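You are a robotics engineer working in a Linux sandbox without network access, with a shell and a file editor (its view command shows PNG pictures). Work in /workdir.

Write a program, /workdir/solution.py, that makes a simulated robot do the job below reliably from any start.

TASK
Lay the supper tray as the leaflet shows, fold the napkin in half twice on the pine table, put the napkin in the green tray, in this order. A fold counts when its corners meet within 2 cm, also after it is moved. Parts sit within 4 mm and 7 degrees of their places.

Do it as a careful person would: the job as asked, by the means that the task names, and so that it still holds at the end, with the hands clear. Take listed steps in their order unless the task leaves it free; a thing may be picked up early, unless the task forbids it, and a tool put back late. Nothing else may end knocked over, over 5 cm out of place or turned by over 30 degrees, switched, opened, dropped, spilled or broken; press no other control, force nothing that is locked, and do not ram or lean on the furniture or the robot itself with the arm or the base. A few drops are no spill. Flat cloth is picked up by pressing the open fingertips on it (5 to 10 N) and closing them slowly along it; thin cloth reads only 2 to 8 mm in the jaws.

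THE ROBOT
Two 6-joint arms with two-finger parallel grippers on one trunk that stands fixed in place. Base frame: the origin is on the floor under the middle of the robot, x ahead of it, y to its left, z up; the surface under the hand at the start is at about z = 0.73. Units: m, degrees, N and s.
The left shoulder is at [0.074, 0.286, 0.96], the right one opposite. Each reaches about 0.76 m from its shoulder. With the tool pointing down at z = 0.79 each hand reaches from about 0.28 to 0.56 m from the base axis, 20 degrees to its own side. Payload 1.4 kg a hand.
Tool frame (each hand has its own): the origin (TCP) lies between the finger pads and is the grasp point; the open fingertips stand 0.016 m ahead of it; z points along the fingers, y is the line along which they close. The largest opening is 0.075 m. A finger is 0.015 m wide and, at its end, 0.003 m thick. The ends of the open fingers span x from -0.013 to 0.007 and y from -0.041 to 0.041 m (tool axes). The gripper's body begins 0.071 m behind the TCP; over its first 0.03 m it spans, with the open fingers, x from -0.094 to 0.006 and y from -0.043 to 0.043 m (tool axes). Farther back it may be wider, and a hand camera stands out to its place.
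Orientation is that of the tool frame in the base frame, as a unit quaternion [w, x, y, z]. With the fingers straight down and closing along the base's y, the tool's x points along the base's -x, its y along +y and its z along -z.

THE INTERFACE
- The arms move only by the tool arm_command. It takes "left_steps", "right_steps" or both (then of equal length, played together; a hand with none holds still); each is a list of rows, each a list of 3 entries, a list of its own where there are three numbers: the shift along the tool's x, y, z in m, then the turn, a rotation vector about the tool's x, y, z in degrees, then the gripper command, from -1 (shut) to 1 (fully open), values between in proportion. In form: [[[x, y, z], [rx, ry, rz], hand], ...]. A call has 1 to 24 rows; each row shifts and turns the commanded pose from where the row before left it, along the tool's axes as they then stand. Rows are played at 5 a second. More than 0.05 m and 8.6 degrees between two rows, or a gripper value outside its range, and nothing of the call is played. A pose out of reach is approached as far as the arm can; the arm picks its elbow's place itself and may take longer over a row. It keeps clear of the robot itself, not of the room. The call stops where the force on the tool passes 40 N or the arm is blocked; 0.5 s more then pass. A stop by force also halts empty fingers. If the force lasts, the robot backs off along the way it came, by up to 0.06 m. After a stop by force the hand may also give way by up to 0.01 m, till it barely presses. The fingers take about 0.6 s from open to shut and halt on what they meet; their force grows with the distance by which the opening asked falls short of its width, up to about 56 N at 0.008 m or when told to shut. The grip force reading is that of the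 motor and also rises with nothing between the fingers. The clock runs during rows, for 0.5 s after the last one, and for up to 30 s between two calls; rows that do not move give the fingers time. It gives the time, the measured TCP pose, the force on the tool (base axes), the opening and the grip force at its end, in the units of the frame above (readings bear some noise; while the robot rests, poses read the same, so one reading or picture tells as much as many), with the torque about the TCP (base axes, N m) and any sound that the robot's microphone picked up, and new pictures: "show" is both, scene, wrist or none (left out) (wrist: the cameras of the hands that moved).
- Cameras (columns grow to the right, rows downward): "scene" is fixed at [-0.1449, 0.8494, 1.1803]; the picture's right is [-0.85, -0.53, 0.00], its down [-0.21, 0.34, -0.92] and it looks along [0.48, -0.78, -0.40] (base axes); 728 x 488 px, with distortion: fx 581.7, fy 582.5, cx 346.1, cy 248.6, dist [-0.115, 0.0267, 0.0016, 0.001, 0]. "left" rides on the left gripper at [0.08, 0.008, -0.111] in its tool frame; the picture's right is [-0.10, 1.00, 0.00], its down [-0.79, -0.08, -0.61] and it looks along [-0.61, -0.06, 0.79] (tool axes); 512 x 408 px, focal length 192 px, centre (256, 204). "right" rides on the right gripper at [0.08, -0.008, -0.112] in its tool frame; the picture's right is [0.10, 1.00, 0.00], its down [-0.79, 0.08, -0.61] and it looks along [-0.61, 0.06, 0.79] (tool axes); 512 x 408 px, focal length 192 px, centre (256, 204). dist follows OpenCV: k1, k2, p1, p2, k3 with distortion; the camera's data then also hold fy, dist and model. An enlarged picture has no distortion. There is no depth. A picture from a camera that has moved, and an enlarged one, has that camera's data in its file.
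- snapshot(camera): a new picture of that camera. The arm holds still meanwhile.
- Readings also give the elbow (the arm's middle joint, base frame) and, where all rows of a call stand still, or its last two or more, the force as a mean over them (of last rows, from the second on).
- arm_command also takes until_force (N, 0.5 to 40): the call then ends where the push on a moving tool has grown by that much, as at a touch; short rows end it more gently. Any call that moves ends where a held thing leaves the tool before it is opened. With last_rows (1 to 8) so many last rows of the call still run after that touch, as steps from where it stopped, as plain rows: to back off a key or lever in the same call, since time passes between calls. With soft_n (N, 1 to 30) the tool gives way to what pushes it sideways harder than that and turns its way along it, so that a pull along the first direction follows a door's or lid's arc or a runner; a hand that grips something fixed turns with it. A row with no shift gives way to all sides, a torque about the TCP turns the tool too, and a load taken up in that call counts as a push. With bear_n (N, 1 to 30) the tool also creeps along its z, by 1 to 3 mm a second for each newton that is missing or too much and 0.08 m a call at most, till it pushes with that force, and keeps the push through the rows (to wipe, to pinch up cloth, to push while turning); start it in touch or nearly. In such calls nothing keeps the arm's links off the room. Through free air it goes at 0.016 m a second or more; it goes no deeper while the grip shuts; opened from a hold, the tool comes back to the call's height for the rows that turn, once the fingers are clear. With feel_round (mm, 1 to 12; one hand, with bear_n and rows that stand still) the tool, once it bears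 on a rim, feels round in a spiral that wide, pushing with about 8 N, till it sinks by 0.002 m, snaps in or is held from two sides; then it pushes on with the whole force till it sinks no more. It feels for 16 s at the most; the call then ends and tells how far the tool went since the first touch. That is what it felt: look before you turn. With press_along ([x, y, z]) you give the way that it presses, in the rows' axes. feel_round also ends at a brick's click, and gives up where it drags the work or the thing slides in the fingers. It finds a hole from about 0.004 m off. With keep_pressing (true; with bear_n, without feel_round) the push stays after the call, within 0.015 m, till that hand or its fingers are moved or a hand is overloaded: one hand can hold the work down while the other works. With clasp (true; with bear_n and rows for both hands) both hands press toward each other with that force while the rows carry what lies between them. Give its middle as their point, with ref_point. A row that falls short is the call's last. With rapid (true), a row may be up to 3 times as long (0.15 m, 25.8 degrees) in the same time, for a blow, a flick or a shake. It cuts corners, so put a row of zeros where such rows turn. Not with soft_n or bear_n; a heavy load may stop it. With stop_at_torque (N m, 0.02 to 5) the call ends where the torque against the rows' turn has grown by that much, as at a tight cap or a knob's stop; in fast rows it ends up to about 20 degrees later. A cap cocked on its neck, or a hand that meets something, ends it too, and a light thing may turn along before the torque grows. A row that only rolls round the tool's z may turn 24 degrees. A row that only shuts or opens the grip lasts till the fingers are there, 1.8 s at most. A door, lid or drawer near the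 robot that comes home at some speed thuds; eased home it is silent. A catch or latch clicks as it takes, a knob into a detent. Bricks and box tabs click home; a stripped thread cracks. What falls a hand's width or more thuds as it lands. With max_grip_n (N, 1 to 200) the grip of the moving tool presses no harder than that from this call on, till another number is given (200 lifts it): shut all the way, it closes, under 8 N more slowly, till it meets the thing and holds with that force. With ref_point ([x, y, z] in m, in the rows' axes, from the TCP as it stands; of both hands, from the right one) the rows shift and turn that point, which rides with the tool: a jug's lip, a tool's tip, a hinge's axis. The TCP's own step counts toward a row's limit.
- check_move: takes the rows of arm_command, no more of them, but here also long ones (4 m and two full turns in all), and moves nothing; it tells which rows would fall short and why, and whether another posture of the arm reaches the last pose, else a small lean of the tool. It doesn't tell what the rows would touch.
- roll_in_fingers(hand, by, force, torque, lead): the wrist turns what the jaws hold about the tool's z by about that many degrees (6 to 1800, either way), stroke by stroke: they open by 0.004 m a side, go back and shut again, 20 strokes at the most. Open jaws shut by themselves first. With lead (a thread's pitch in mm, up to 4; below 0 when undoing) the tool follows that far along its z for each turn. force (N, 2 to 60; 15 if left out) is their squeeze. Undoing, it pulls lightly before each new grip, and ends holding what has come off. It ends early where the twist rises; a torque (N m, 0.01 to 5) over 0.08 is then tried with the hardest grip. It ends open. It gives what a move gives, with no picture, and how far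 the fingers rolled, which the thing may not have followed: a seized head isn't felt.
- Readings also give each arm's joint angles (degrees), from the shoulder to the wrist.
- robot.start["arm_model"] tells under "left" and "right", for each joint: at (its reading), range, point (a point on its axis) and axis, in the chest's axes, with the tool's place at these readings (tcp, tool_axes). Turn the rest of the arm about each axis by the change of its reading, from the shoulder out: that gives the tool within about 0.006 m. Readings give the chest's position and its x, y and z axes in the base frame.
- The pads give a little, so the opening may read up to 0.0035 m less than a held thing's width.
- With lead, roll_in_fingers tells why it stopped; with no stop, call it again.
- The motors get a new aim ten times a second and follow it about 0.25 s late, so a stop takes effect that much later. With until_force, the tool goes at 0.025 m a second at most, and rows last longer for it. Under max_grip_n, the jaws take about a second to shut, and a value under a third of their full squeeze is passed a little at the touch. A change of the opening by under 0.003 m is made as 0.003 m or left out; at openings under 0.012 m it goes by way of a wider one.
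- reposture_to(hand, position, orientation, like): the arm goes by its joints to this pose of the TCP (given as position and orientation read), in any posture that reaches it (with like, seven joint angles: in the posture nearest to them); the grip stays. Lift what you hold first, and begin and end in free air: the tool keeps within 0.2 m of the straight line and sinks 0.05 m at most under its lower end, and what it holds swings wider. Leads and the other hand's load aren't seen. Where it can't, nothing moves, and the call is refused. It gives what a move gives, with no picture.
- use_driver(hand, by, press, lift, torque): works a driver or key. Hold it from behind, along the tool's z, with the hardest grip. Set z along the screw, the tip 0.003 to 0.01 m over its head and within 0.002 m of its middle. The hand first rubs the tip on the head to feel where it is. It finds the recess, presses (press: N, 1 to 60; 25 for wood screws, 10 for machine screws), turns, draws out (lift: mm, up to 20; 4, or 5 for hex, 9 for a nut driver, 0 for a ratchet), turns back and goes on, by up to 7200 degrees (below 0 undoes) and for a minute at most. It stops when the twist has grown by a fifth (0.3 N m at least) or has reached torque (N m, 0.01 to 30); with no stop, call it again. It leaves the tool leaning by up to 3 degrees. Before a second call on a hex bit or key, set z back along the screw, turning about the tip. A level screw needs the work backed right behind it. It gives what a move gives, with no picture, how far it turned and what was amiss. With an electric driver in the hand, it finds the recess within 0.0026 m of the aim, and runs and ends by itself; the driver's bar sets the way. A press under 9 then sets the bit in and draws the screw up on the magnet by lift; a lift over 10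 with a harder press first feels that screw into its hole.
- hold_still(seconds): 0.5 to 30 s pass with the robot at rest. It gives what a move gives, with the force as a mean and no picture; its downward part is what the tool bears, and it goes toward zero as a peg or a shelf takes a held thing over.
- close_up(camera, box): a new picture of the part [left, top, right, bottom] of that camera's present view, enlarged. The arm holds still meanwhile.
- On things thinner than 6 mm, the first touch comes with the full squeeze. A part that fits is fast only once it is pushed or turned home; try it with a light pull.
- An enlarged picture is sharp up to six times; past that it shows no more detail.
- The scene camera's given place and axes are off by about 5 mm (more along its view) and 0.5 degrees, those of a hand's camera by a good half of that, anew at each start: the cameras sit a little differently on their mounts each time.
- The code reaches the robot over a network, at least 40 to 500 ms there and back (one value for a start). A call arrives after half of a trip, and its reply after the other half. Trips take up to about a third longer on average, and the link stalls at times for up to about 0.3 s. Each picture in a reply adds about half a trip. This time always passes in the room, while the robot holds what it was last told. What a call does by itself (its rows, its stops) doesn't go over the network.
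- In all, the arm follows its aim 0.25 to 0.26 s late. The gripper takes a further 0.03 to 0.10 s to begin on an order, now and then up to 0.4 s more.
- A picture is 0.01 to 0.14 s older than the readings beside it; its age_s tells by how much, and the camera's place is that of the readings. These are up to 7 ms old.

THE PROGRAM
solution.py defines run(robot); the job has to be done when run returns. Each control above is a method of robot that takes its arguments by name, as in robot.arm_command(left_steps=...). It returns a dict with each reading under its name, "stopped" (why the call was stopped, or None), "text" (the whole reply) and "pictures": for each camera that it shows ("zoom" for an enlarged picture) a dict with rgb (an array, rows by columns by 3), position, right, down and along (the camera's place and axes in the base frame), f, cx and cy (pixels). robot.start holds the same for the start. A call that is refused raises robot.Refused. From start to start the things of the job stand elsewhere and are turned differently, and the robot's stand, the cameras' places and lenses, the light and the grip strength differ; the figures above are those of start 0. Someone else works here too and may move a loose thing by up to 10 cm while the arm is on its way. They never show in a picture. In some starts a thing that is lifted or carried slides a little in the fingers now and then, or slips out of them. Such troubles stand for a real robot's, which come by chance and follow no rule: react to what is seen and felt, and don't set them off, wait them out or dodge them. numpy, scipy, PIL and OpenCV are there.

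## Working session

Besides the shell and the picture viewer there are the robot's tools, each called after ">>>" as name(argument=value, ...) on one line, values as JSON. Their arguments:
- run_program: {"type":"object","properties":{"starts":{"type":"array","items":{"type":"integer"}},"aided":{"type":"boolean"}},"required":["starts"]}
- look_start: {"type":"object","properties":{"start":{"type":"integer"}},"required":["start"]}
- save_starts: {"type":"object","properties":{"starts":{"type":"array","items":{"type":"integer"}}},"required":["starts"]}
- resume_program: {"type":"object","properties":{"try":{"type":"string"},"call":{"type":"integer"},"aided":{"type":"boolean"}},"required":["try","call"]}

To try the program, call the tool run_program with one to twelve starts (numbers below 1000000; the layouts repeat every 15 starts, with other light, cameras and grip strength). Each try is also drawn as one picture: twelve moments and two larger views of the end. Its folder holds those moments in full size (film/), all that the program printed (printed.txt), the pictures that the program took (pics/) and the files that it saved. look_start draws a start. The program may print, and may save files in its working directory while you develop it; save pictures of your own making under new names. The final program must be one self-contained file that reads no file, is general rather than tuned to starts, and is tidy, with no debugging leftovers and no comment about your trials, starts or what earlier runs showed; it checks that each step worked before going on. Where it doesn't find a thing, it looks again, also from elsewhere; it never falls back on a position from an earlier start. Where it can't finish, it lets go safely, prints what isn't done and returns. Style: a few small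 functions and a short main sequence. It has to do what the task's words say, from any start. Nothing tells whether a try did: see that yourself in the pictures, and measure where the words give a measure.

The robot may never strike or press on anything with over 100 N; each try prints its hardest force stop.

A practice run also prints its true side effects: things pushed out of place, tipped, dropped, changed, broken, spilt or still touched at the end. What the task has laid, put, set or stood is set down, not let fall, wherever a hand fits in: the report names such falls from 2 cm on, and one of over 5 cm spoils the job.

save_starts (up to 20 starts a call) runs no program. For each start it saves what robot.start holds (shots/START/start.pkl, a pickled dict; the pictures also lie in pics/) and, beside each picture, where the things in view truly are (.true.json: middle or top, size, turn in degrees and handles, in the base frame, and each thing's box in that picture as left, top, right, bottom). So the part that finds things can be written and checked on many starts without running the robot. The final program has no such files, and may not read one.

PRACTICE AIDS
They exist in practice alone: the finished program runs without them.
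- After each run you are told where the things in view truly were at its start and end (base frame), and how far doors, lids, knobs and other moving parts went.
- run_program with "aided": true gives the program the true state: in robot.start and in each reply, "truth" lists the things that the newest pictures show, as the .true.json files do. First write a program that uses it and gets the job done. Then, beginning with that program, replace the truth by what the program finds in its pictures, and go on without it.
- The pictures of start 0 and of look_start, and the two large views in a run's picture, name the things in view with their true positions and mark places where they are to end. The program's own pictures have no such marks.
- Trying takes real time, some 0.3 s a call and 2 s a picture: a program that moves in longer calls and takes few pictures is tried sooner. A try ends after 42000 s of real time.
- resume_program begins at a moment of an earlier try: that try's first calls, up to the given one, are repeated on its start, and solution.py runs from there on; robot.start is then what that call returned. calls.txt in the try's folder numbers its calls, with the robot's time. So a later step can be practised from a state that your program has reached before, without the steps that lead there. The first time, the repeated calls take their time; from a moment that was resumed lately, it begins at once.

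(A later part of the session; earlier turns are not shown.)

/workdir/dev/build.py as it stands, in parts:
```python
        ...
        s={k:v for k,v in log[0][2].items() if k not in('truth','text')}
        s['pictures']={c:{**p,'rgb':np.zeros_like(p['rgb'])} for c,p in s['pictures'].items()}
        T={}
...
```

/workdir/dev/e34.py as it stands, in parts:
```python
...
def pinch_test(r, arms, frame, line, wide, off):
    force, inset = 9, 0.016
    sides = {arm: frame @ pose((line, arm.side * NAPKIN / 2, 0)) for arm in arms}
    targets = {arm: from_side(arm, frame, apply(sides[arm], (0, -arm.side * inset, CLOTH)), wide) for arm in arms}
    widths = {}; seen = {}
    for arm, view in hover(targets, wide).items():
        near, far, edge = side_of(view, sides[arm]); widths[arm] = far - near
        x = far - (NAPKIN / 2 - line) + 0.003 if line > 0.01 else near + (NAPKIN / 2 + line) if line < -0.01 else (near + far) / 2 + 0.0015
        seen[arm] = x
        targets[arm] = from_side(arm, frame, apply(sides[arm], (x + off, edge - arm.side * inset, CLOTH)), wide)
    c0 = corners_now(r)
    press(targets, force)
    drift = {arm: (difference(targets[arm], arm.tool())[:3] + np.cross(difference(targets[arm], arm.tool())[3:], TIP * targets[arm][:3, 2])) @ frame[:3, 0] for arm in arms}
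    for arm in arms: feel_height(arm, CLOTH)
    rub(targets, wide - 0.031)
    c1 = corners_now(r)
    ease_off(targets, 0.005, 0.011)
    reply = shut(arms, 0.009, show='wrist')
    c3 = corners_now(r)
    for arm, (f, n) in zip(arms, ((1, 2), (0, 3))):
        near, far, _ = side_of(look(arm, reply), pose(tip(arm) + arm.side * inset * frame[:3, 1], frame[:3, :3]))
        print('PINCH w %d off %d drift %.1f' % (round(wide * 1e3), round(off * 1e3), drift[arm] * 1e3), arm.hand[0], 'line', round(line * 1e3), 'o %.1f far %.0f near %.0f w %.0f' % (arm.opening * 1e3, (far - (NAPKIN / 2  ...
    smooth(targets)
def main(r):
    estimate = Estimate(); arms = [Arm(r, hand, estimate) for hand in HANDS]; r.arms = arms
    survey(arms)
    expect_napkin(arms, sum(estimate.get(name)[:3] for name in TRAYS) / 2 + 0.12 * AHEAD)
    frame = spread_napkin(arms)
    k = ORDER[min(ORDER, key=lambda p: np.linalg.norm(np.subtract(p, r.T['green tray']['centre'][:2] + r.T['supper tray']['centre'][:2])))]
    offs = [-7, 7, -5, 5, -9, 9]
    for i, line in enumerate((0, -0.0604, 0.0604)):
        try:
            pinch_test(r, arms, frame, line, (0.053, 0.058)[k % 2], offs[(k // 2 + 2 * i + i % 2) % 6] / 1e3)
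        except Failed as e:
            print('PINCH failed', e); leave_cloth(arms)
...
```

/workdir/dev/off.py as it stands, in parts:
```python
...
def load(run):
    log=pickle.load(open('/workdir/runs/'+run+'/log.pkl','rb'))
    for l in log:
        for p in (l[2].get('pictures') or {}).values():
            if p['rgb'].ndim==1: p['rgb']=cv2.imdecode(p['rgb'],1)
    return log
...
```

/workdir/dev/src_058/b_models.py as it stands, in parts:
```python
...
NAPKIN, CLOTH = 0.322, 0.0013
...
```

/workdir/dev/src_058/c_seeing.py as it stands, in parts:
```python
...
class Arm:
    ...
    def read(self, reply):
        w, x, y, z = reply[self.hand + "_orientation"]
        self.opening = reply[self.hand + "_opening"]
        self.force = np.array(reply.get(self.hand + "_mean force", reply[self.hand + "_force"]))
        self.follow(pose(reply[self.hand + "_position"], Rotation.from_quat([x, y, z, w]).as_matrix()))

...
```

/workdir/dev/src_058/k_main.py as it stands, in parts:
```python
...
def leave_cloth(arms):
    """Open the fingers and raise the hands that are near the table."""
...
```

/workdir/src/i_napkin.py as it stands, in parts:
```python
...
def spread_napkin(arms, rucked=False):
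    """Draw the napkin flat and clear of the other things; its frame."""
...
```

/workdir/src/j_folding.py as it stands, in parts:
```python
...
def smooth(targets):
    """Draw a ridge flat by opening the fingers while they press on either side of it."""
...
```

>>> run_program(starts=[195,196,198,202,203,204,206,207,208,209,197,205], aided=true)

```text
start 195: the program ran to its end; ended at 116 s after 49 calls; force stops 0; side effects: none; picture: runs/068_start195/film.png
truly, at the start (base frame, m): rice bowl middle [0.555, -0.229, 0.757], turned 175.0 degrees; relish dish middle [0.62, -0.396, 0.743], turned 120.0 degrees; tea cup middle [0.498, -0.352, 0.759], turned 41.0 degrees; long chopstick middle [0.271, 0.068, 0.747], turned 75.0 degrees; long chopstick middle [0.308, 0.058, 0.747], turned 75.0 degrees; napkin middle [0.53, 0.02, 0.73], its own corners [[0.693, -0.151, 0.731], [0.698, 0.172, 0.731], [0.376, 0.184, 0.731], [0.37, -0.138, 0.731]], 100% lying open; pine table top [0.598, -0.01, 0.73], turned 90.0 degrees; basket top [0.486, 0.309, 0.735], turned -77.0 degrees; chopstick stand middle [0.29, 0.063, 0.736], turned -105.0 degrees; supper tray middle [0.333, -0.285, 0.742], turned -90.0 degrees; green tray middle [0.486, 0.309, 0.745], turned -77.0 degrees
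truly, at the end (base frame, m): rice bowl middle [0.555, -0.229, 0.757], turned 175.0 degrees; relish dish middle [0.62, -0.396, 0.743], turned 120.0 degrees; tea cup middle [0.498, -0.352, 0.759], turned 41.0 degrees; long chopstick middle [0.271, 0.068, 0.747], turned 75.0 degrees; long chopstick middle [0.308, 0.058, 0.747], turned 75.0 degrees; napkin middle [0.528, 0.01, 0.732], its own corners [[0.689, -0.15, 0.731], [0.669, 0.171, 0.732], [0.383, 0.165, 0.731], [0.397, -0.147, 0.731]], 93% lying open; pine table top [0.598, -0.01, 0.73], turned 90.0 degrees; basket top [0.486, 0.309, 0.735], turned -77.0 degrees; green tray middle [0.486, 0.309, 0.745], turned -77.0 degrees; supper tray leaflet middle [0.827, -0.09, 0.863], turned -89.0 degrees; supper tray middle [0.333, -0.285, 0.742], turned -90.0 degrees; chopstick stand middle [0.29, 0.063, 0.736], turned -105.0 degrees

start 196: the program ran to its end; ended at 145 s after 48 calls; force stops 0; side effects: none; picture: runs/068_start196/film.png
truly, at the start (base frame, m): rice bowl middle [0.477, -0.196, 0.757], turned 130.0 degrees; relish dish middle [0.606, -0.365, 0.743], turned -120.0 degrees; tea cup middle [0.466, -0.363, 0.759], turned 29.0 degrees; long chopstick middle [0.221, 0.05, 0.747], turned 74.0 degrees; long chopstick middle [0.257, 0.04, 0.747], turned 74.0 degrees; napkin middle [0.42, 0.042, 0.734], its own corners [[0.575, -0.134, 0.731], [0.593, 0.187, 0.731], [0.283, 0.211, 0.759], [0.253, -0.107, 0.731]], 100% lying open; pine table top [0.548, -0.01, 0.73], turned 90.0 degrees; basket top [0.294, 0.297, 0.735], turned -102.0 degrees; supper tray middle [0.283, -0.285, 0.742], turned -90.0 degrees; chopstick stand middle [0.239, 0.045, 0.736], turned -106.0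 degrees; green tray middle [0.294, 0.297, 0.745], turned -102.0 degrees
truly, at the end (base frame, m): rice bowl middle [0.468, -0.198, 0.757], turned 131.0 degrees; relish dish middle [0.606, -0.365, 0.743], turned -120.0 degrees; tea cup middle [0.466, -0.363, 0.759], turned 29.0 degrees; long chopstick middle [0.221, 0.05, 0.747], turned 74.0 degrees; long chopstick middle [0.257, 0.04, 0.747], turned 74.0 degrees; napkin middle [0.533, 0.009, 0.733], its own corners [[0.684, -0.155, 0.731], [0.67, 0.166, 0.731], [0.399, 0.17, 0.731], [0.399, -0.152, 0.731]], 91% lying open; pine table top [0.548, -0.01, 0.73], turned 90.0 degrees; basket top [0.294, 0.297, 0.735], turned -102.0 degrees; supper tray leaflet middle [0.806, -0.113, 0.863], turned -83.0 degrees; green tray middle [0.294, 0.297, 0.745], turned -102.0 degrees; supper tray middle [0.283, -0.285, 0.742], turned -90.0 degrees; chopstick stand middle [0.239, 0.045, 0.736], turned -106.0 degrees

start 198: the program ran to its end; ended at 123 s after 50 calls; force stops 0; side effects: none; picture: runs/068_start198/film.png
truly, at the start (base frame, m): rice bowl middle [0.502, -0.192, 0.757], turned 67.0 degrees; relish dish middle [0.44, -0.312, 0.743], turned 60.0 degrees; tea cup middle [0.56, -0.415, 0.759], turned -74.0 degrees; long chopstick middle [0.233, 0.084, 0.747], turned 101.0 degrees; long chopstick middle [0.271, 0.092, 0.747], turned 101.0 degrees; napkin middle [0.417, 0.042, 0.732], its own corners [[0.544, -0.156, 0.731], [0.61, 0.159, 0.731], [0.3, 0.223, 0.751], [0.233, -0.076, 0.731]], 100% lying open; pine table top [0.548, -0.01, 0.73], turned 90.0 degrees; basket top [0.363, 0.327, 0.735], turned -91.0 degrees; chopstick stand middle [0.252, 0.088, 0.736], turned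 -79.0 degrees; supper tray middle [0.283, -0.285, 0.742], turned -90.0 degrees; green tray middle [0.363, 0.327, 0.745], turned -91.0 degrees
truly, at the end (base frame, m): rice bowl middle [0.502, -0.192, 0.757], turned 67.0 degrees; long chopstick middle [0.233, 0.084, 0.747], turned 101.0 degrees; long chopstick middle [0.271, 0.092, 0.747], turned 101.0 degrees; napkin middle [0.442, 0.04, 0.732], its own corners [[0.581, -0.132, 0.731], [0.587, 0.185, 0.732], [0.305, 0.202, 0.731], [0.302, -0.113, 0.731]], 90% lying open; pine table top [0.548, -0.01, 0.73], turned 90.0 degrees; basket top [0.363, 0.327, 0.735], turned -91.0 degrees; green tray middle [0.363, 0.327, 0.745], turned -91.0 degrees; chopstick stand middle [0.252, 0.088, 0.736], turned -79.0 degrees; supper tray leaflet middle [0.801, -0.145, 0.863], turned -81.0 degrees; supper tray middle [0.283, -0.285, 0.742], turned -90.0 degrees

start 202: the program ran to its end; ended at 140 s after 47 calls; force stops 0; side effects: none; picture: runs/068_start202/film.png
truly, at the start (base frame, m): rice bowl middle [0.62, -0.2, 0.757], turned -170.0 degrees; relish dish middle [0.544, -0.357, 0.743], turned 109.0 degrees; tea cup middle [0.695, -0.385, 0.759], turned 22.0 degrees; long chopstick middle [0.29, 0.008, 0.747], turned 87.0 degrees; long chopstick middle [0.328, 0.005, 0.747], turned 87.0 degrees; napkin middle [0.507, 0.036, 0.731], its own corners [[0.673, -0.132, 0.731], [0.672, 0.191, 0.731], [0.351, 0.195, 0.735], [0.35, -0.124, 0.731]], 100% lying open; pine table top [0.648, -0.01, 0.73], turned 90.0 degrees; basket top [0.482, 0.301, 0.735], turned -89.0 degrees; chopstick stand middle [0.309, 0.006, 0.736], turned -93.0 degrees; supper tray middle [0.383, -0.285, 0.742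], turned -90.0 degrees; green tray middle [0.482, 0.301, 0.745], turned -89.0 degrees
truly, at the end (base frame, m): rice bowl middle [0.62, -0.2, 0.757], turned -170.0 degrees; relish dish middle [0.544, -0.357, 0.743], turned 109.0 degrees; tea cup middle [0.695, -0.385, 0.759], turned 22.0 degrees; long chopstick middle [0.29, 0.008, 0.747], turned 87.0 degrees; long chopstick middle [0.328, 0.005, 0.747], turned 87.0 degrees; napkin middle [0.501, 0.016, 0.732], its own corners [[0.636, -0.152, 0.731], [0.639, 0.168, 0.731], [0.363, 0.175, 0.731], [0.376, -0.144, 0.731]], 87% lying open; pine table top [0.648, -0.01, 0.73], turned 90.0 degrees; basket top [0.482, 0.301, 0.735], turned -89.0 degrees; green tray middle [0.482, 0.301, 0.745], turned -89.0 degrees; supper tray middle [0.383, -0.285, 0.742], turned -90.0 degrees; chopstick stand middle [0.309, 0.006, 0.736], turned -93.0 degrees; supper tray leaflet middle [0.9, -0.092, 0.863], turned -88.0 degrees

start 203: the program ran to its end; ended at 115 s after 47 calls; force stops 0; side effects: none; picture: runs/068_start203/film.png
truly, at the start (base frame, m): rice bowl middle [0.533, -0.195, 0.757], turned -135.0 degrees; relish dish middle [0.445, -0.322, 0.743], turned 145.0 degrees; tea cup middle [0.55, -0.338, 0.759], turned -26.0 degrees; long chopstick middle [0.235, 0.055, 0.747], turned 88.0 degrees; long chopstick middle [0.273, 0.053, 0.747], turned 88.0 degrees; napkin middle [0.487, 0.024, 0.731], its own corners [[0.653, -0.145, 0.731], [0.654, 0.178, 0.731], [0.331, 0.186, 0.731], [0.33, -0.137, 0.731]], 100% lying open; pine table top [0.548, -0.01, 0.73], turned 90.0 degrees; basket top [0.354, 0.319, 0.735], turned -100.0 degrees; chopstick stand middle [0.254, 0.054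, 0.736], turned -92.0 degrees; supper tray middle [0.283, -0.285, 0.742], turned -90.0 degrees; green tray middle [0.354, 0.319, 0.745], turned -100.0 degrees
truly, at the end (base frame, m): rice bowl middle [0.533, -0.195, 0.757], turned -135.0 degrees; tea cup middle [0.55, -0.338, 0.759], turned -26.0 degrees; long chopstick middle [0.235, 0.055, 0.747], turned 88.0 degrees; long chopstick middle [0.273, 0.053, 0.747], turned 88.0 degrees; napkin middle [0.451, 0.019, 0.732], its own corners [[0.616, -0.142, 0.731], [0.595, 0.18, 0.731], [0.308, 0.177, 0.731], [0.316, -0.146, 0.731]], 94% lying open; pine table top [0.548, -0.01, 0.73], turned 90.0 degrees; basket top [0.354, 0.319, 0.735], turned -100.0 degrees; green tray middle [0.354, 0.319, 0.745], turned -100.0 degrees; supper tray leaflet middle [0.761, -0.09, 0.863], turned -81.0 degrees; chopstick stand middle [0.254, 0.054, 0.736], turned -92.0 degrees; supper tray middle [0.283, -0.285, 0.742], turned -90.0 degrees

start 204: the program ran to its end; ended at 176 s after 74 calls; force stops 0; side effects: none; picture: runs/068_start204/film.png
truly, at the start (base frame, m): rice bowl middle [0.616, -0.17, 0.757], turned 131.0 degrees; relish dish middle [0.693, -0.307, 0.743], turned 80.0 degrees; tea cup middle [0.561, -0.358, 0.759], turned -165.0 degrees; long chopstick middle [0.319, 0.01, 0.747], turned 93.0 degrees; long chopstick middle [0.357, 0.012, 0.747], turned 93.0 degrees; napkin middle [0.54, 0.046, 0.732], its own corners [[0.688, -0.137, 0.731], [0.719, 0.184, 0.731], [0.404, 0.191, 0.768], [0.368, -0.093, 0.734]], 100% lying open; pine table top [0.648, -0.01, 0.73], turned 90.0 degrees; basket top [0.452, 0.296, 0.735], turned -90.0 degrees; supper tray middle [0.383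, -0.285, 0.742], turned -90.0 degrees; chopstick stand middle [0.338, 0.011, 0.736], turned -87.0 degrees; green tray middle [0.452, 0.296, 0.745], turned -90.0 degrees
truly, at the end (base frame, m): rice bowl middle [0.622, -0.194, 0.757], turned 147.0 degrees; relish dish middle [0.693, -0.307, 0.743], turned 80.0 degrees; tea cup middle [0.561, -0.358, 0.759], turned -165.0 degrees; long chopstick middle [0.319, 0.01, 0.747], turned 93.0 degrees; long chopstick middle [0.357, 0.012, 0.747], turned 93.0 degrees; napkin middle [0.534, 0.016, 0.732], its own corners [[0.702, -0.136, 0.731], [0.67, 0.182, 0.731], [0.379, 0.157, 0.731], [0.401, -0.146, 0.731]], 92% lying open; pine table top [0.648, -0.01, 0.73], turned 90.0 degrees; basket top [0.452, 0.296, 0.735], turned -90.0 degrees; chopstick stand middle [0.338, 0.011, 0.736], turned -87.0 degrees; green tray middle [0.452, 0.296, 0.745], turned -90.0 degrees; supper tray middle [0.383, -0.285, 0.742], turned -90.0 degrees; supper tray leaflet middle [0.89, -0.057, 0.863], turned -94.0 degrees

start 206: the program ran to its end; ended at 131 s after 48 calls; force stops 0; side effects: none; picture: runs/068_start206/film.png
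truly, at the start (base frame, m): rice bowl middle [0.57, -0.18, 0.757], turned -69.0 degrees; relish dish middle [0.514, -0.416, 0.743], turned 4.0 degrees; tea cup middle [0.516, -0.33, 0.759], turned -162.0 degrees; long chopstick middle [0.223, 0.01, 0.747], turned 101.0 degrees; long chopstick middle [0.26, 0.017, 0.747], turned 101.0 degrees; napkin middle [0.452, 0.048, 0.73], its own corners [[0.608, -0.129, 0.731], [0.627, 0.193, 0.731], [0.305, 0.218, 0.731], [0.286, -0.104, 0.731]], 100% lying open; pine table top [0.548, -0.01, 0.73], turned 90.0 degrees; basket top [0.296, 0.334, 0.735], turned -92.0 degrees; chopstick stand middle [0.242, 0.013, 0.736], turned -79.0 degrees; supper tray middle [0.283, -0.285, 0.742], turned -90.0 degrees; green tray middle [0.296, 0.334, 0.745], turned -92.0 degrees
truly, at the end (base frame, m): rice bowl middle [0.57, -0.18, 0.757], turned -69.0 degrees; relish dish middle [0.514, -0.416, 0.743], turned 4.0 degrees; tea cup middle [0.516, -0.33, 0.759], turned -162.0 degrees; long chopstick middle [0.223, 0.01, 0.747], turned 101.0 degrees; long chopstick middle [0.26, 0.017, 0.747], turned 101.0 degrees; napkin middle [0.445, 0.049, 0.732], its own corners [[0.604, -0.112, 0.731], [0.59, 0.205, 0.732], [0.296, 0.205, 0.731], [0.308, -0.118, 0.731]], 95% lying open; pine table top [0.548, -0.01, 0.73], turned 90.0 degrees; basket top [0.296, 0.334, 0.735], turned -92.0 degrees; green tray middle [0.296, 0.334, 0.745], turned -92.0 degrees; chopstick stand middle [0.242, 0.013, 0.736], turned -79.0 degrees; supper tray leaflet middle [0.816, -0.092, 0.863], turned -92.0 degrees; supper tray middle [0.283, -0.285, 0.742], turned -90.0 degrees

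start 207: the program ran to its end; ended at 208 s after 60 calls; force stops 0; side effects: none; picture: runs/068_start207/film.png
truly, at the start (base frame, m): rice bowl middle [0.494, -0.279, 0.757], turned 98.0 degrees; relish dish middle [0.625, -0.34, 0.743], turned -23.0 degrees; tea cup middle [0.429, -0.463, 0.759], turned -127.0 degrees; long chopstick middle [0.204, -0.093, 0.747], turned 101.0 degrees; long chopstick middle [0.241, -0.086, 0.747], turned 101.0 degrees; napkin middle [0.46, -0.045, 0.733], its own corners [[0.608, -0.227, 0.731], [0.638, 0.094, 0.731], [0.33, 0.125, 0.761], [0.288, -0.188, 0.731]], 100% lying open; pine table top [0.548, -0.11, 0.73], turned 90.0 degrees; basket top [0.413, 0.203, 0.735], turned -70.0 degrees; supper tray middle [0.283, -0.385, 0.742], turned -90.0 degrees; chopstick stand middle [0.222, -0.09, 0.736], turned -79.0 degrees; green tray middle [0.413, 0.203, 0.745], turned -70.0 degrees
truly, at the end (base frame, m): rice bowl middle [0.475, -0.265, 0.758], turned 55.0 degrees; relish dish middle [0.625, -0.34, 0.743], turned -23.0 degrees; tea cup middle [0.429, -0.463, 0.759], turned -127.0 degrees; long chopstick middle [0.204, -0.093, 0.747], turned 101.0 degrees; long chopstick middle [0.241, -0.086, 0.747], turned 101.0 degrees; napkin middle [0.532, -0.097, 0.732], its own corners [[0.694, -0.252, 0.731], [0.654, 0.063, 0.732], [0.378, 0.057, 0.731], [0.405, -0.264, 0.731]], 90% lying open; pine table top [0.548, -0.11, 0.73], turned 90.0 degrees; basket top [0.413, 0.203, 0.735], turned -70.0 degrees; supper tray leaflet middle [0.811, -0.219, 0.863], turned -85.0 degrees; green tray middle [0.413, 0.203, 0.745], turned -70.0 degrees; supper tray middle [0.283, -0.385, 0.742], turned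 -90.0 degrees; chopstick stand middle [0.222, -0.09, 0.736], turned -79.0 degrees

start 208: the program ran to its end; ended at 117 s after 49 calls; force stops 0; side effects: none; picture: runs/068_start208/film.png
truly, at the start (base frame, m): rice bowl middle [0.527, -0.175, 0.757], turned 95.0 degrees; relish dish middle [0.569, -0.304, 0.743], turned 71.0 degrees; tea cup middle [0.519, -0.417, 0.759], turned -30.0 degrees; long chopstick middle [0.225, 0.083, 0.747], turned 114.0 degrees; long chopstick middle [0.26, 0.098, 0.747], turned 114.0 degrees; napkin middle [0.453, 0.034, 0.731], its own corners [[0.646, -0.102, 0.731], [0.589, 0.216, 0.731], [0.271, 0.164, 0.731], [0.328, -0.147, 0.741]], 100% lying open; pine table top [0.548, -0.01, 0.73], turned 90.0 degrees; basket top [0.353, 0.321, 0.735], turned -91.0 degrees; chopstick stand middle [0.242, 0.091, 0.736], turned -66.0 degrees; supper tray middle [0.283, -0.285, 0.742], turned -90.0 degrees; green tray middle [0.353, 0.321, 0.745], turned -91.0 degrees
truly, at the end (base frame, m): rice bowl middle [0.522, -0.182, 0.757], turned 106.0 degrees; tea cup middle [0.519, -0.417, 0.759], turned -30.0 degrees; long chopstick middle [0.225, 0.083, 0.747], turned 114.0 degrees; long chopstick middle [0.26, 0.098, 0.747], turned 114.0 degrees; napkin middle [0.465, 0.035, 0.732], its own corners [[0.625, -0.129, 0.731], [0.612, 0.189, 0.732], [0.324, 0.197, 0.731], [0.325, -0.125, 0.731]], 94% lying open; pine table top [0.548, -0.01, 0.73], turned 90.0 degrees; basket top [0.353, 0.321, 0.735], turned -91.0 degrees; green tray middle [0.353, 0.321, 0.745], turned -91.0 degrees; supper tray leaflet middle [0.79, -0.188, 0.863], turned -101.0 degrees; chopstick stand middle [0.242, 0.091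, 0.736], turned -66.0 degrees; supper tray middle [0.283, -0.285, 0.742], turned -90.0 degrees

start 209: the program ran to its end; ended at 124 s after 49 calls; force stops 0; side effects: none; picture: runs/068_start209/film.png
truly, at the start (base frame, m): rice bowl middle [0.632, -0.486, 0.757], turned 58.0 degrees; relish dish middle [0.623, -0.267, 0.743], turned 57.0 degrees; tea cup middle [0.487, -0.494, 0.759], turned -146.0 degrees; long chopstick middle [0.266, -0.039, 0.747], turned 115.0 degrees; long chopstick middle [0.301, -0.023, 0.747], turned 115.0 degrees; napkin middle [0.518, -0.054, 0.731], its own corners [[0.684, -0.222, 0.731], [0.684, 0.1, 0.731], [0.365, 0.099, 0.753], [0.362, -0.216, 0.731]], 100% lying open; pine table top [0.598, -0.11, 0.73], turned 90.0 degrees; basket top [0.373, 0.207, 0.735], turned -82.0 degrees; chopstick stand middle [0.284, -0.031, 0.736], turned -65.0 degrees; supper tray middle [0.333, -0.385, 0.742], turned -90.0 degrees; green tray middle [0.373, 0.207, 0.745], turned -82.0 degrees
truly, at the end (base frame, m): rice bowl middle [0.632, -0.486, 0.757], turned 58.0 degrees; relish dish middle [0.623, -0.267, 0.743], turned 57.0 degrees; tea cup middle [0.487, -0.494, 0.759], turned -146.0 degrees; long chopstick middle [0.266, -0.039, 0.747], turned 115.0 degrees; long chopstick middle [0.301, -0.023, 0.747], turned 115.0 degrees; napkin middle [0.53, -0.072, 0.732], its own corners [[0.659, -0.256, 0.731], [0.696, 0.061, 0.732], [0.405, 0.101, 0.731], [0.389, -0.221, 0.731]], 92% lying open; pine table top [0.598, -0.11, 0.73], turned 90.0 degrees; basket top [0.373, 0.207, 0.735], turned -82.0 degrees; green tray middle [0.373, 0.207, 0.745], turned -82.0 degrees; supper tray middle [0.333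, -0.385, 0.742], turned -90.0 degrees; supper tray leaflet middle [0.845, -0.208, 0.863], turned -87.0 degrees; chopstick stand middle [0.284, -0.031, 0.736], turned -65.0 degrees

start 197: the program ran to its end; ended at 234 s after 107 calls; force stops 0; side effects: none; picture: runs/068_start197/film.png
truly, at the start (base frame, m): rice bowl middle [0.527, -0.211, 0.757], turned 98.0 degrees; relish dish middle [0.48, -0.416, 0.743], turned 88.0 degrees; tea cup middle [0.563, -0.382, 0.759], turned 96.0 degrees; long chopstick middle [0.27, -0.046, 0.747], turned 100.0 degrees; long chopstick middle [0.308, -0.04, 0.747], turned 100.0 degrees; napkin middle [0.457, 0.002, 0.736], its own corners [[0.628, -0.159, 0.731], [0.611, 0.164, 0.732], [0.297, 0.149, 0.75], [0.314, -0.163, 0.755]], 98% lying open; pine table top [0.598, -0.06, 0.73], turned 90.0 degrees; basket top [0.368, 0.228, 0.735], turned -87.0 degrees; chopstick stand middle [0.289, -0.043, 0.736], turned -80.0 degrees; supper tray middle [0.333, -0.335, 0.742], turned -90.0 degrees; green tray middle [0.368, 0.228, 0.745], turned -87.0 degrees
truly, at the end (base frame, m): rice bowl middle [0.521, -0.227, 0.757], turned 92.0 degrees; relish dish middle [0.48, -0.416, 0.743], turned 88.0 degrees; tea cup middle [0.563, -0.382, 0.759], turned 96.0 degrees; long chopstick middle [0.268, -0.05, 0.747], turned 101.0 degrees; long chopstick middle [0.305, -0.043, 0.747], turned 101.0 degrees; napkin middle [0.473, -0.03, 0.732], its own corners [[0.663, -0.169, 0.731], [0.597, 0.148, 0.731], [0.305, 0.109, 0.733], [0.347, -0.197, 0.731]], 97% lying open; pine table top [0.598, -0.06, 0.73], turned 90.0 degrees; basket top [0.368, 0.228, 0.735], turned -87.0 degrees; green tray middle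 [0.368, 0.228, 0.745], turned -87.0 degrees; chopstick stand middle [0.286, -0.047, 0.736], turned -79.0 degrees; supper tray middle [0.333, -0.335, 0.742], turned -90.0 degrees; supper tray leaflet middle [0.777, -0.142, 0.863], turned -74.0 degrees

start 205: the program ran to its end; ended at 106 s after 38 calls; force stops 0; side effects: none; picture: runs/068_start205/film.png
truly, at the start (base frame, m): rice bowl middle [0.601, -0.277, 0.757], turned 127.0 degrees; relish dish middle [0.547, -0.458, 0.743], turned 118.0 degrees; tea cup middle [0.65, -0.457, 0.759], turned 7.0 degrees; long chopstick middle [0.338, -0.084, 0.747], turned 94.0 degrees; long chopstick middle [0.376, -0.081, 0.747], turned 94.0 degrees; napkin middle [0.521, -0.045, 0.735], its own corners [[0.669, -0.227, 0.731], [0.698, 0.095, 0.731], [0.385, 0.123, 0.751], [0.356, -0.188, 0.741]], 100% lying open; pine table top [0.648, -0.11, 0.73], turned 90.0 degrees; basket top [0.413, 0.197, 0.735], turned -92.0 degrees; chopstick stand middle [0.357, -0.082, 0.736], turned -86.0 degrees; supper tray middle [0.383, -0.385, 0.742], turned -90.0 degrees; green tray middle [0.413, 0.197, 0.745], turned -92.0 degrees
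truly, at the end (base frame, m): rice bowl middle [0.592, -0.302, 0.757], turned 152.0 degrees; relish dish middle [0.547, -0.458, 0.743], turned 118.0 degrees; tea cup middle [0.65, -0.457, 0.759], turned 7.0 degrees; long chopstick middle [0.338, -0.084, 0.747], turned 94.0 degrees; long chopstick middle [0.376, -0.081, 0.747], turned 94.0 degrees; napkin middle [0.566, -0.078, 0.731], its own corners [[0.726, -0.246, 0.731], [0.724, 0.076, 0.731], [0.424, 0.085, 0.731], [0.41, -0.231, 0.731]], 98% lying open; pine table top [0.648, -0.11, 0.73], turned 90.0 degrees; basket top [0.413, 0.197, 0.735], turned -92.0 degrees; green tray middle [0.413, 0.197, 0.745], turned -92.0 degrees; chopstick stand middle [0.357, -0.082, 0.736], turned -86.0 degrees; supper tray middle [0.383, -0.385, 0.742], turned -90.0 degrees; supper tray leaflet middle [0.84, -0.162, 0.863], turned -91.0 degrees
```

```bash
cd /workdir/runs && for d in 068_start*; do grep PINCH $d/out.txt | sed "s/^PINCH/${d#068_start}/"; done | awk '$2=="w"{print}' | sort -k3,3n -k5,5n -k1,1n -s | cut -c1-120; grep -h "PINCH failed" 068*/out.txt
```

```text
195 w 53 off -9 drift -0.0 l line 60 o 1.9 far -9 near -35 w 277 | far -14 -1 near 9 -2
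195 w 53 off -9 drift 1.2 r line 60 o 1.9 far 5 near -44 w 298 | far -12 13 near 5 18
198 w 53 off -9 drift -0.9 l line -60 o 1.7 far -17 near -21 w 306 | far -6 -2 near 11 1
198 w 53 off -9 drift 2.0 r line -60 o 1.7 far -24 near -19 w 309 | far -5 -15 near 14 0
208 w 53 off -9 drift -1.5 l line 0 o 2.0 far -3 near -31 w 317 | far -14 5 near 14 7
208 w 53 off -9 drift 0.9 r line 0 o 2.0 far -21 near -19 w 322 | far -15 -14 near 15 -6
195 w 53 off -7 drift -0.1 l line 0 o 1.9 far -17 near -15 w 320 | far -16 3 near 14 3
195 w 53 off -7 drift 1.5 r line 0 o 1.9 far -18 near -18 w 324 | far -16 -14 near 15 -3
203 w 53 off -7 drift 0.7 l line 60 o 2.0 far -8 near -32 w 304 | far -18 5 near 1 12
203 w 53 off -7 drift -3.1 r line 60 o 1.6 far -10 near -30 w 308 | far -15 3 near 10 8
206 w 53 off -7 drift -0.8 l line -60 o 1.8 far -22 near -24 w 299 | far -1 0 near 14 2
206 w 53 off -7 drift 0.1 r line -60 o 1.8 far -18 near -19 w 307 | far -9 0 near 13 2
203 w 53 off -5 drift 0.1 l line 0 o 2.0 far -20 near -18 w 318 | far -16 -8 near 12 -1
203 w 53 off -5 drift 1.4 r line 0 o 1.6 far -26 near -18 w 322 | far -17 -8 near 15 2
208 w 53 off -5 drift -0.6 l line 60 o 2.0 far -19 near -26 w 305 | far -18 2 near 0 15
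208 w 53 off -5 drift -1.0 r line 60 o 2.0 far -6 near -38 w 302 | far -15 4 near 4 11
195 w 53 off 5 drift -0.5 l line -60 o 1.9 far -37 near -5 w 318 | far -15 -14 near 15 -5
195 w 53 off 5 drift 0.1 r line -60 o 1.9 far -46 near -5 w 304 | far -2 -24 near 16 -5
206 w 53 off 5 drift -1.4 l line 0 o 1.8 far -40 near -2 w 316 | far -17 -16 near 15 -9
206 w 53 off 5 drift -0.3 r line 0 o 1.8 far -21 near -17 w 323 | far -17 1 near 16 11
198 w 53 off 7 drift 1.1 l line 0 o 1.7 far -36 near -2 w 321 | far -15 -10 near 13 -2
198 w 53 off 7 drift 1.1 r line 0 o 2.0 far -36 near -3 w 319 | far -14 -11 near 15 -3
206 w 53 off 7 drift -1.0 l line 60 o 1.8 far -40 near -10 w 300 | far -19 -6 near 1 1
206 w 53 off 7 drift -0.3 r line 60 o 2.0 far -28 near -10 w 305 | far -16 -2 near 1 7
208 w 53 off 7 drift -0.0 l line -60 o 1.6 far -31 near -4 w 308 | far -11 0 near 12 -3
208 w 53 off 7 drift 0.8 r line -60 o 1.6 far -34 near -6 w 312 | far -15 0 near 12 2
198 w 53 off 9 drift -0.5 l line 60 o 1.7 far -39 near -7 w 302 | far -18 -10 near 0 0
198 w 53 off 9 drift -0.3 r line 60 o 2.0 far -41 near -16 w 294 | far -18 -12 near 1 0
203 w 53 off 9 drift -0.9 l line -60 o 1.6 far -32 near -6 w 308 | far -6 -5 near 14 0
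203 w 53 off 9 drift 0.7 r line -60 o 2.0 far -37 near -5 w 306 | far -9 0 near 12 6
196 w 58 off -9 drift -0.0 l line 60 o 2.5 far -22 near -43 w 303 | far -17 -16 near 5 12
196 w 58 off -9 drift 0.4 r line 60 o 1.7 far -12 near -117 w 220 | far -15 -1 near 8 -2
202 w 58 off -9 drift 0.7 l line -60 o 1.9 far -9 near -39 w 302 | far 0 1 near 13 14
202 w 58 off -9 drift -0.7 r line -60 o 1.9 far -12 near -37 w 316 | far -15 -1 near 13 11
209 w 58 off -9 drift -1.0 l line 0 o 1.8 far 1 near -29 w 322 | far -15 4 near 14 7
209 w 58 off -9 drift 1.6 r line 0 o 2.1 far -21 near -16 w 321 | far -18 -12 near 14 -4
196 w 58 off -7 drift 0.6 l line 0 o 2.0 far -0 near -33 w 322 | far -17 10 near 14 11
196 w 58 off -7 drift -0.3 r line 0 o 2.2 far -22 near -174 w 326 | far -14 -13 near 16 15
204 w 58 off -7 drift -0.3 l line 60 o 1.7 far -7 near -49 w 282 | far -16 -4 near -9 2
204 w 58 off -7 drift -0.6 r line 60 o 1.7 far 124 near -185 w 142 | far 6 0 near -4 -6
207 w 58 off -7 drift -1.6 l line -60 o 2.0 far -14 near -18 w 316 | far -13 1 near 14 2
207 w 58 off -7 drift -0.2 r line -60 o 1.8 far -155 near 91 w 152 | far 4 -8 near -1 0
204 w 58 off -5 drift 0.8 l line 0 o 2.0 far -5 near -29 w 322 | far -17 5 near 13 10
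204 w 58 off -5 drift 0.5 r line 0 o 2.0 far -27 near -17 w 322 | far -16 -5 near 16 3
205 w 58 off -5 drift -0.7 l line -60 o 1.9 far -41 near -21 w 284 | far 5 -12 near 19 -1
205 w 58 off -5 drift 1.1 r line -60 o 1.6 far -20 near -22 w 310 | far -14 3 near 13 7
209 w 58 off -5 drift 1.3 l line 60 o 1.8 far -9 near -34 w 303 | far -17 12 near 0 10
209 w 58 off -5 drift -0.5 r line 60 o 1.8 far -6 near -49 w 306 | far -18 11 near 3 33
196 w 58 off 5 drift -1.2 l line -60 o 1.7 far -23 near -20 w 306 | far -6 0 near 16 8
196 w 58 off 5 drift 0.0 r line -60 o 0.0 far -45 near -3 w 288 | far 1 0 near 18 -3
207 w 58 off 5 drift -2.9 l line 0 o 2.0 far -17 near -17 w 310 | far -14 5 near 12 5
207 w 58 off 5 drift 2.5 r line 0 o 2.0 far -101 near -115 w 194 | far -18 -16 near 16 0
202 w 58 off 7 drift 0.4 l line 0 o 1.9 far -35 near 1 w 320 | far -15 -11 near 12 -4
202 w 58 off 7 drift 0.4 r line 0 o 1.6 far -39 near 1 w 322 | far -17 -11 near 15 0
207 w 58 off 7 drift -0.3 l line 60 o 2.2 far -37 near -23 w 298 | far -15 -23 near 6 1
207 w 58 off 7 drift -1.6 r line 60 o 0.0 far -12 near -83 w 208 | far -32 32 near 15 0
209 w 58 off 7 drift -2.6 l line -60 o 1.8 far -21 near -17 w 318 | far -13 0 near 16 13
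209 w 58 off 7 drift 0.3 r line -60 o 1.8 far -36 near -5 w 316 | far -27 0 near 12 -2
202 w 58 off 9 drift 1.4 l line 60 o 1.3 far -39 near -9 w 298 | far -19 -6 near 0 0
202 w 58 off 9 drift 0.2 r line 60 o 1.9 far 36 near -94 w 224 | far -16 -8 near 4 15
204 w 58 off 9 drift -2.1 l line -60 o 0.0 far -33 near -1 w 308 | far -14 2 near 12 0
204 w 58 off 9 drift 0.8 r line -60 o 1.7 far -39 near -5 w 302 | far 1 -11 near 18 1
205 w 58 off 9 drift -1.8 l line 0 o 1.9 far -33 near -80 w 314 | far -14 2 near 14 8
PINCH failed the napkin's edge is not in sight
PINCH failed the napkin is out of reach
```

```bash
cd /workdir
python3 - <<'EOF'
import json,glob,re
S=[195,210,198,213,202,187,203,218,206,208,223,209]
O={}
for k,s in enumerate(S):
    f=sorted(glob.glob(f'runs/*_start{s}/pics/000_scene.json')) 
    if f: O[json.load(open(f[-1]))['f']]=k
    else:
        import pickle
        O[pickle.load(open(sorted(glob.glob(f'runs/0[346][2-8]_start{s}/log.pkl'))[-1],'rb'))[0][2]['pictures']['scene']['f']]=k
print(O)
t=open('dev/e34.py').read()
t=t[:t.index('    k = ORDER')]
t=t.replace("x = far - (NAPKIN / 2 - line) + 0.003 if line > 0.01 else near + (NAPKIN / 2 + line) if line < -0.01 else (near + far) / 2 + 0.0015","x = (near + far) / 2 + line + np.sign(line) * (far - near - 0.321) / 2")
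t=t.replace("    smooth(targets)\n","    smooth(targets)\n")
t+='''    k = ORDER[min(ORDER, key=lambda f: abs(f - r.start['pictures']['scene']['f']))]
    offs = [-7, 7, -5, 5, -9, 9]
    for i, line in enumerate((0, -0.0805, 0.0805)):
        try:
            if i: frame = spread_napkin(arms, True)
            pinch_test(r, arms, frame, line, (0.046, 0.0495)[k %% 2], offs[(k // 2 + (0, 3, 1)[i]) %% 6] / 1e3)
        except Failed as e:
            print('PINCH failed', e); leave_cloth(arms)
ORDER=%r
'''%O
open('dev/e35.py','w').write(t)
EOF
python3 dev/build.py e35.py
```

```text
{616.7: 11, 385.6: 2, 388.3: 3, 584.8: 4, 506.4: 6, 504.8: 7, 578.4: 9}
1944 lines
```

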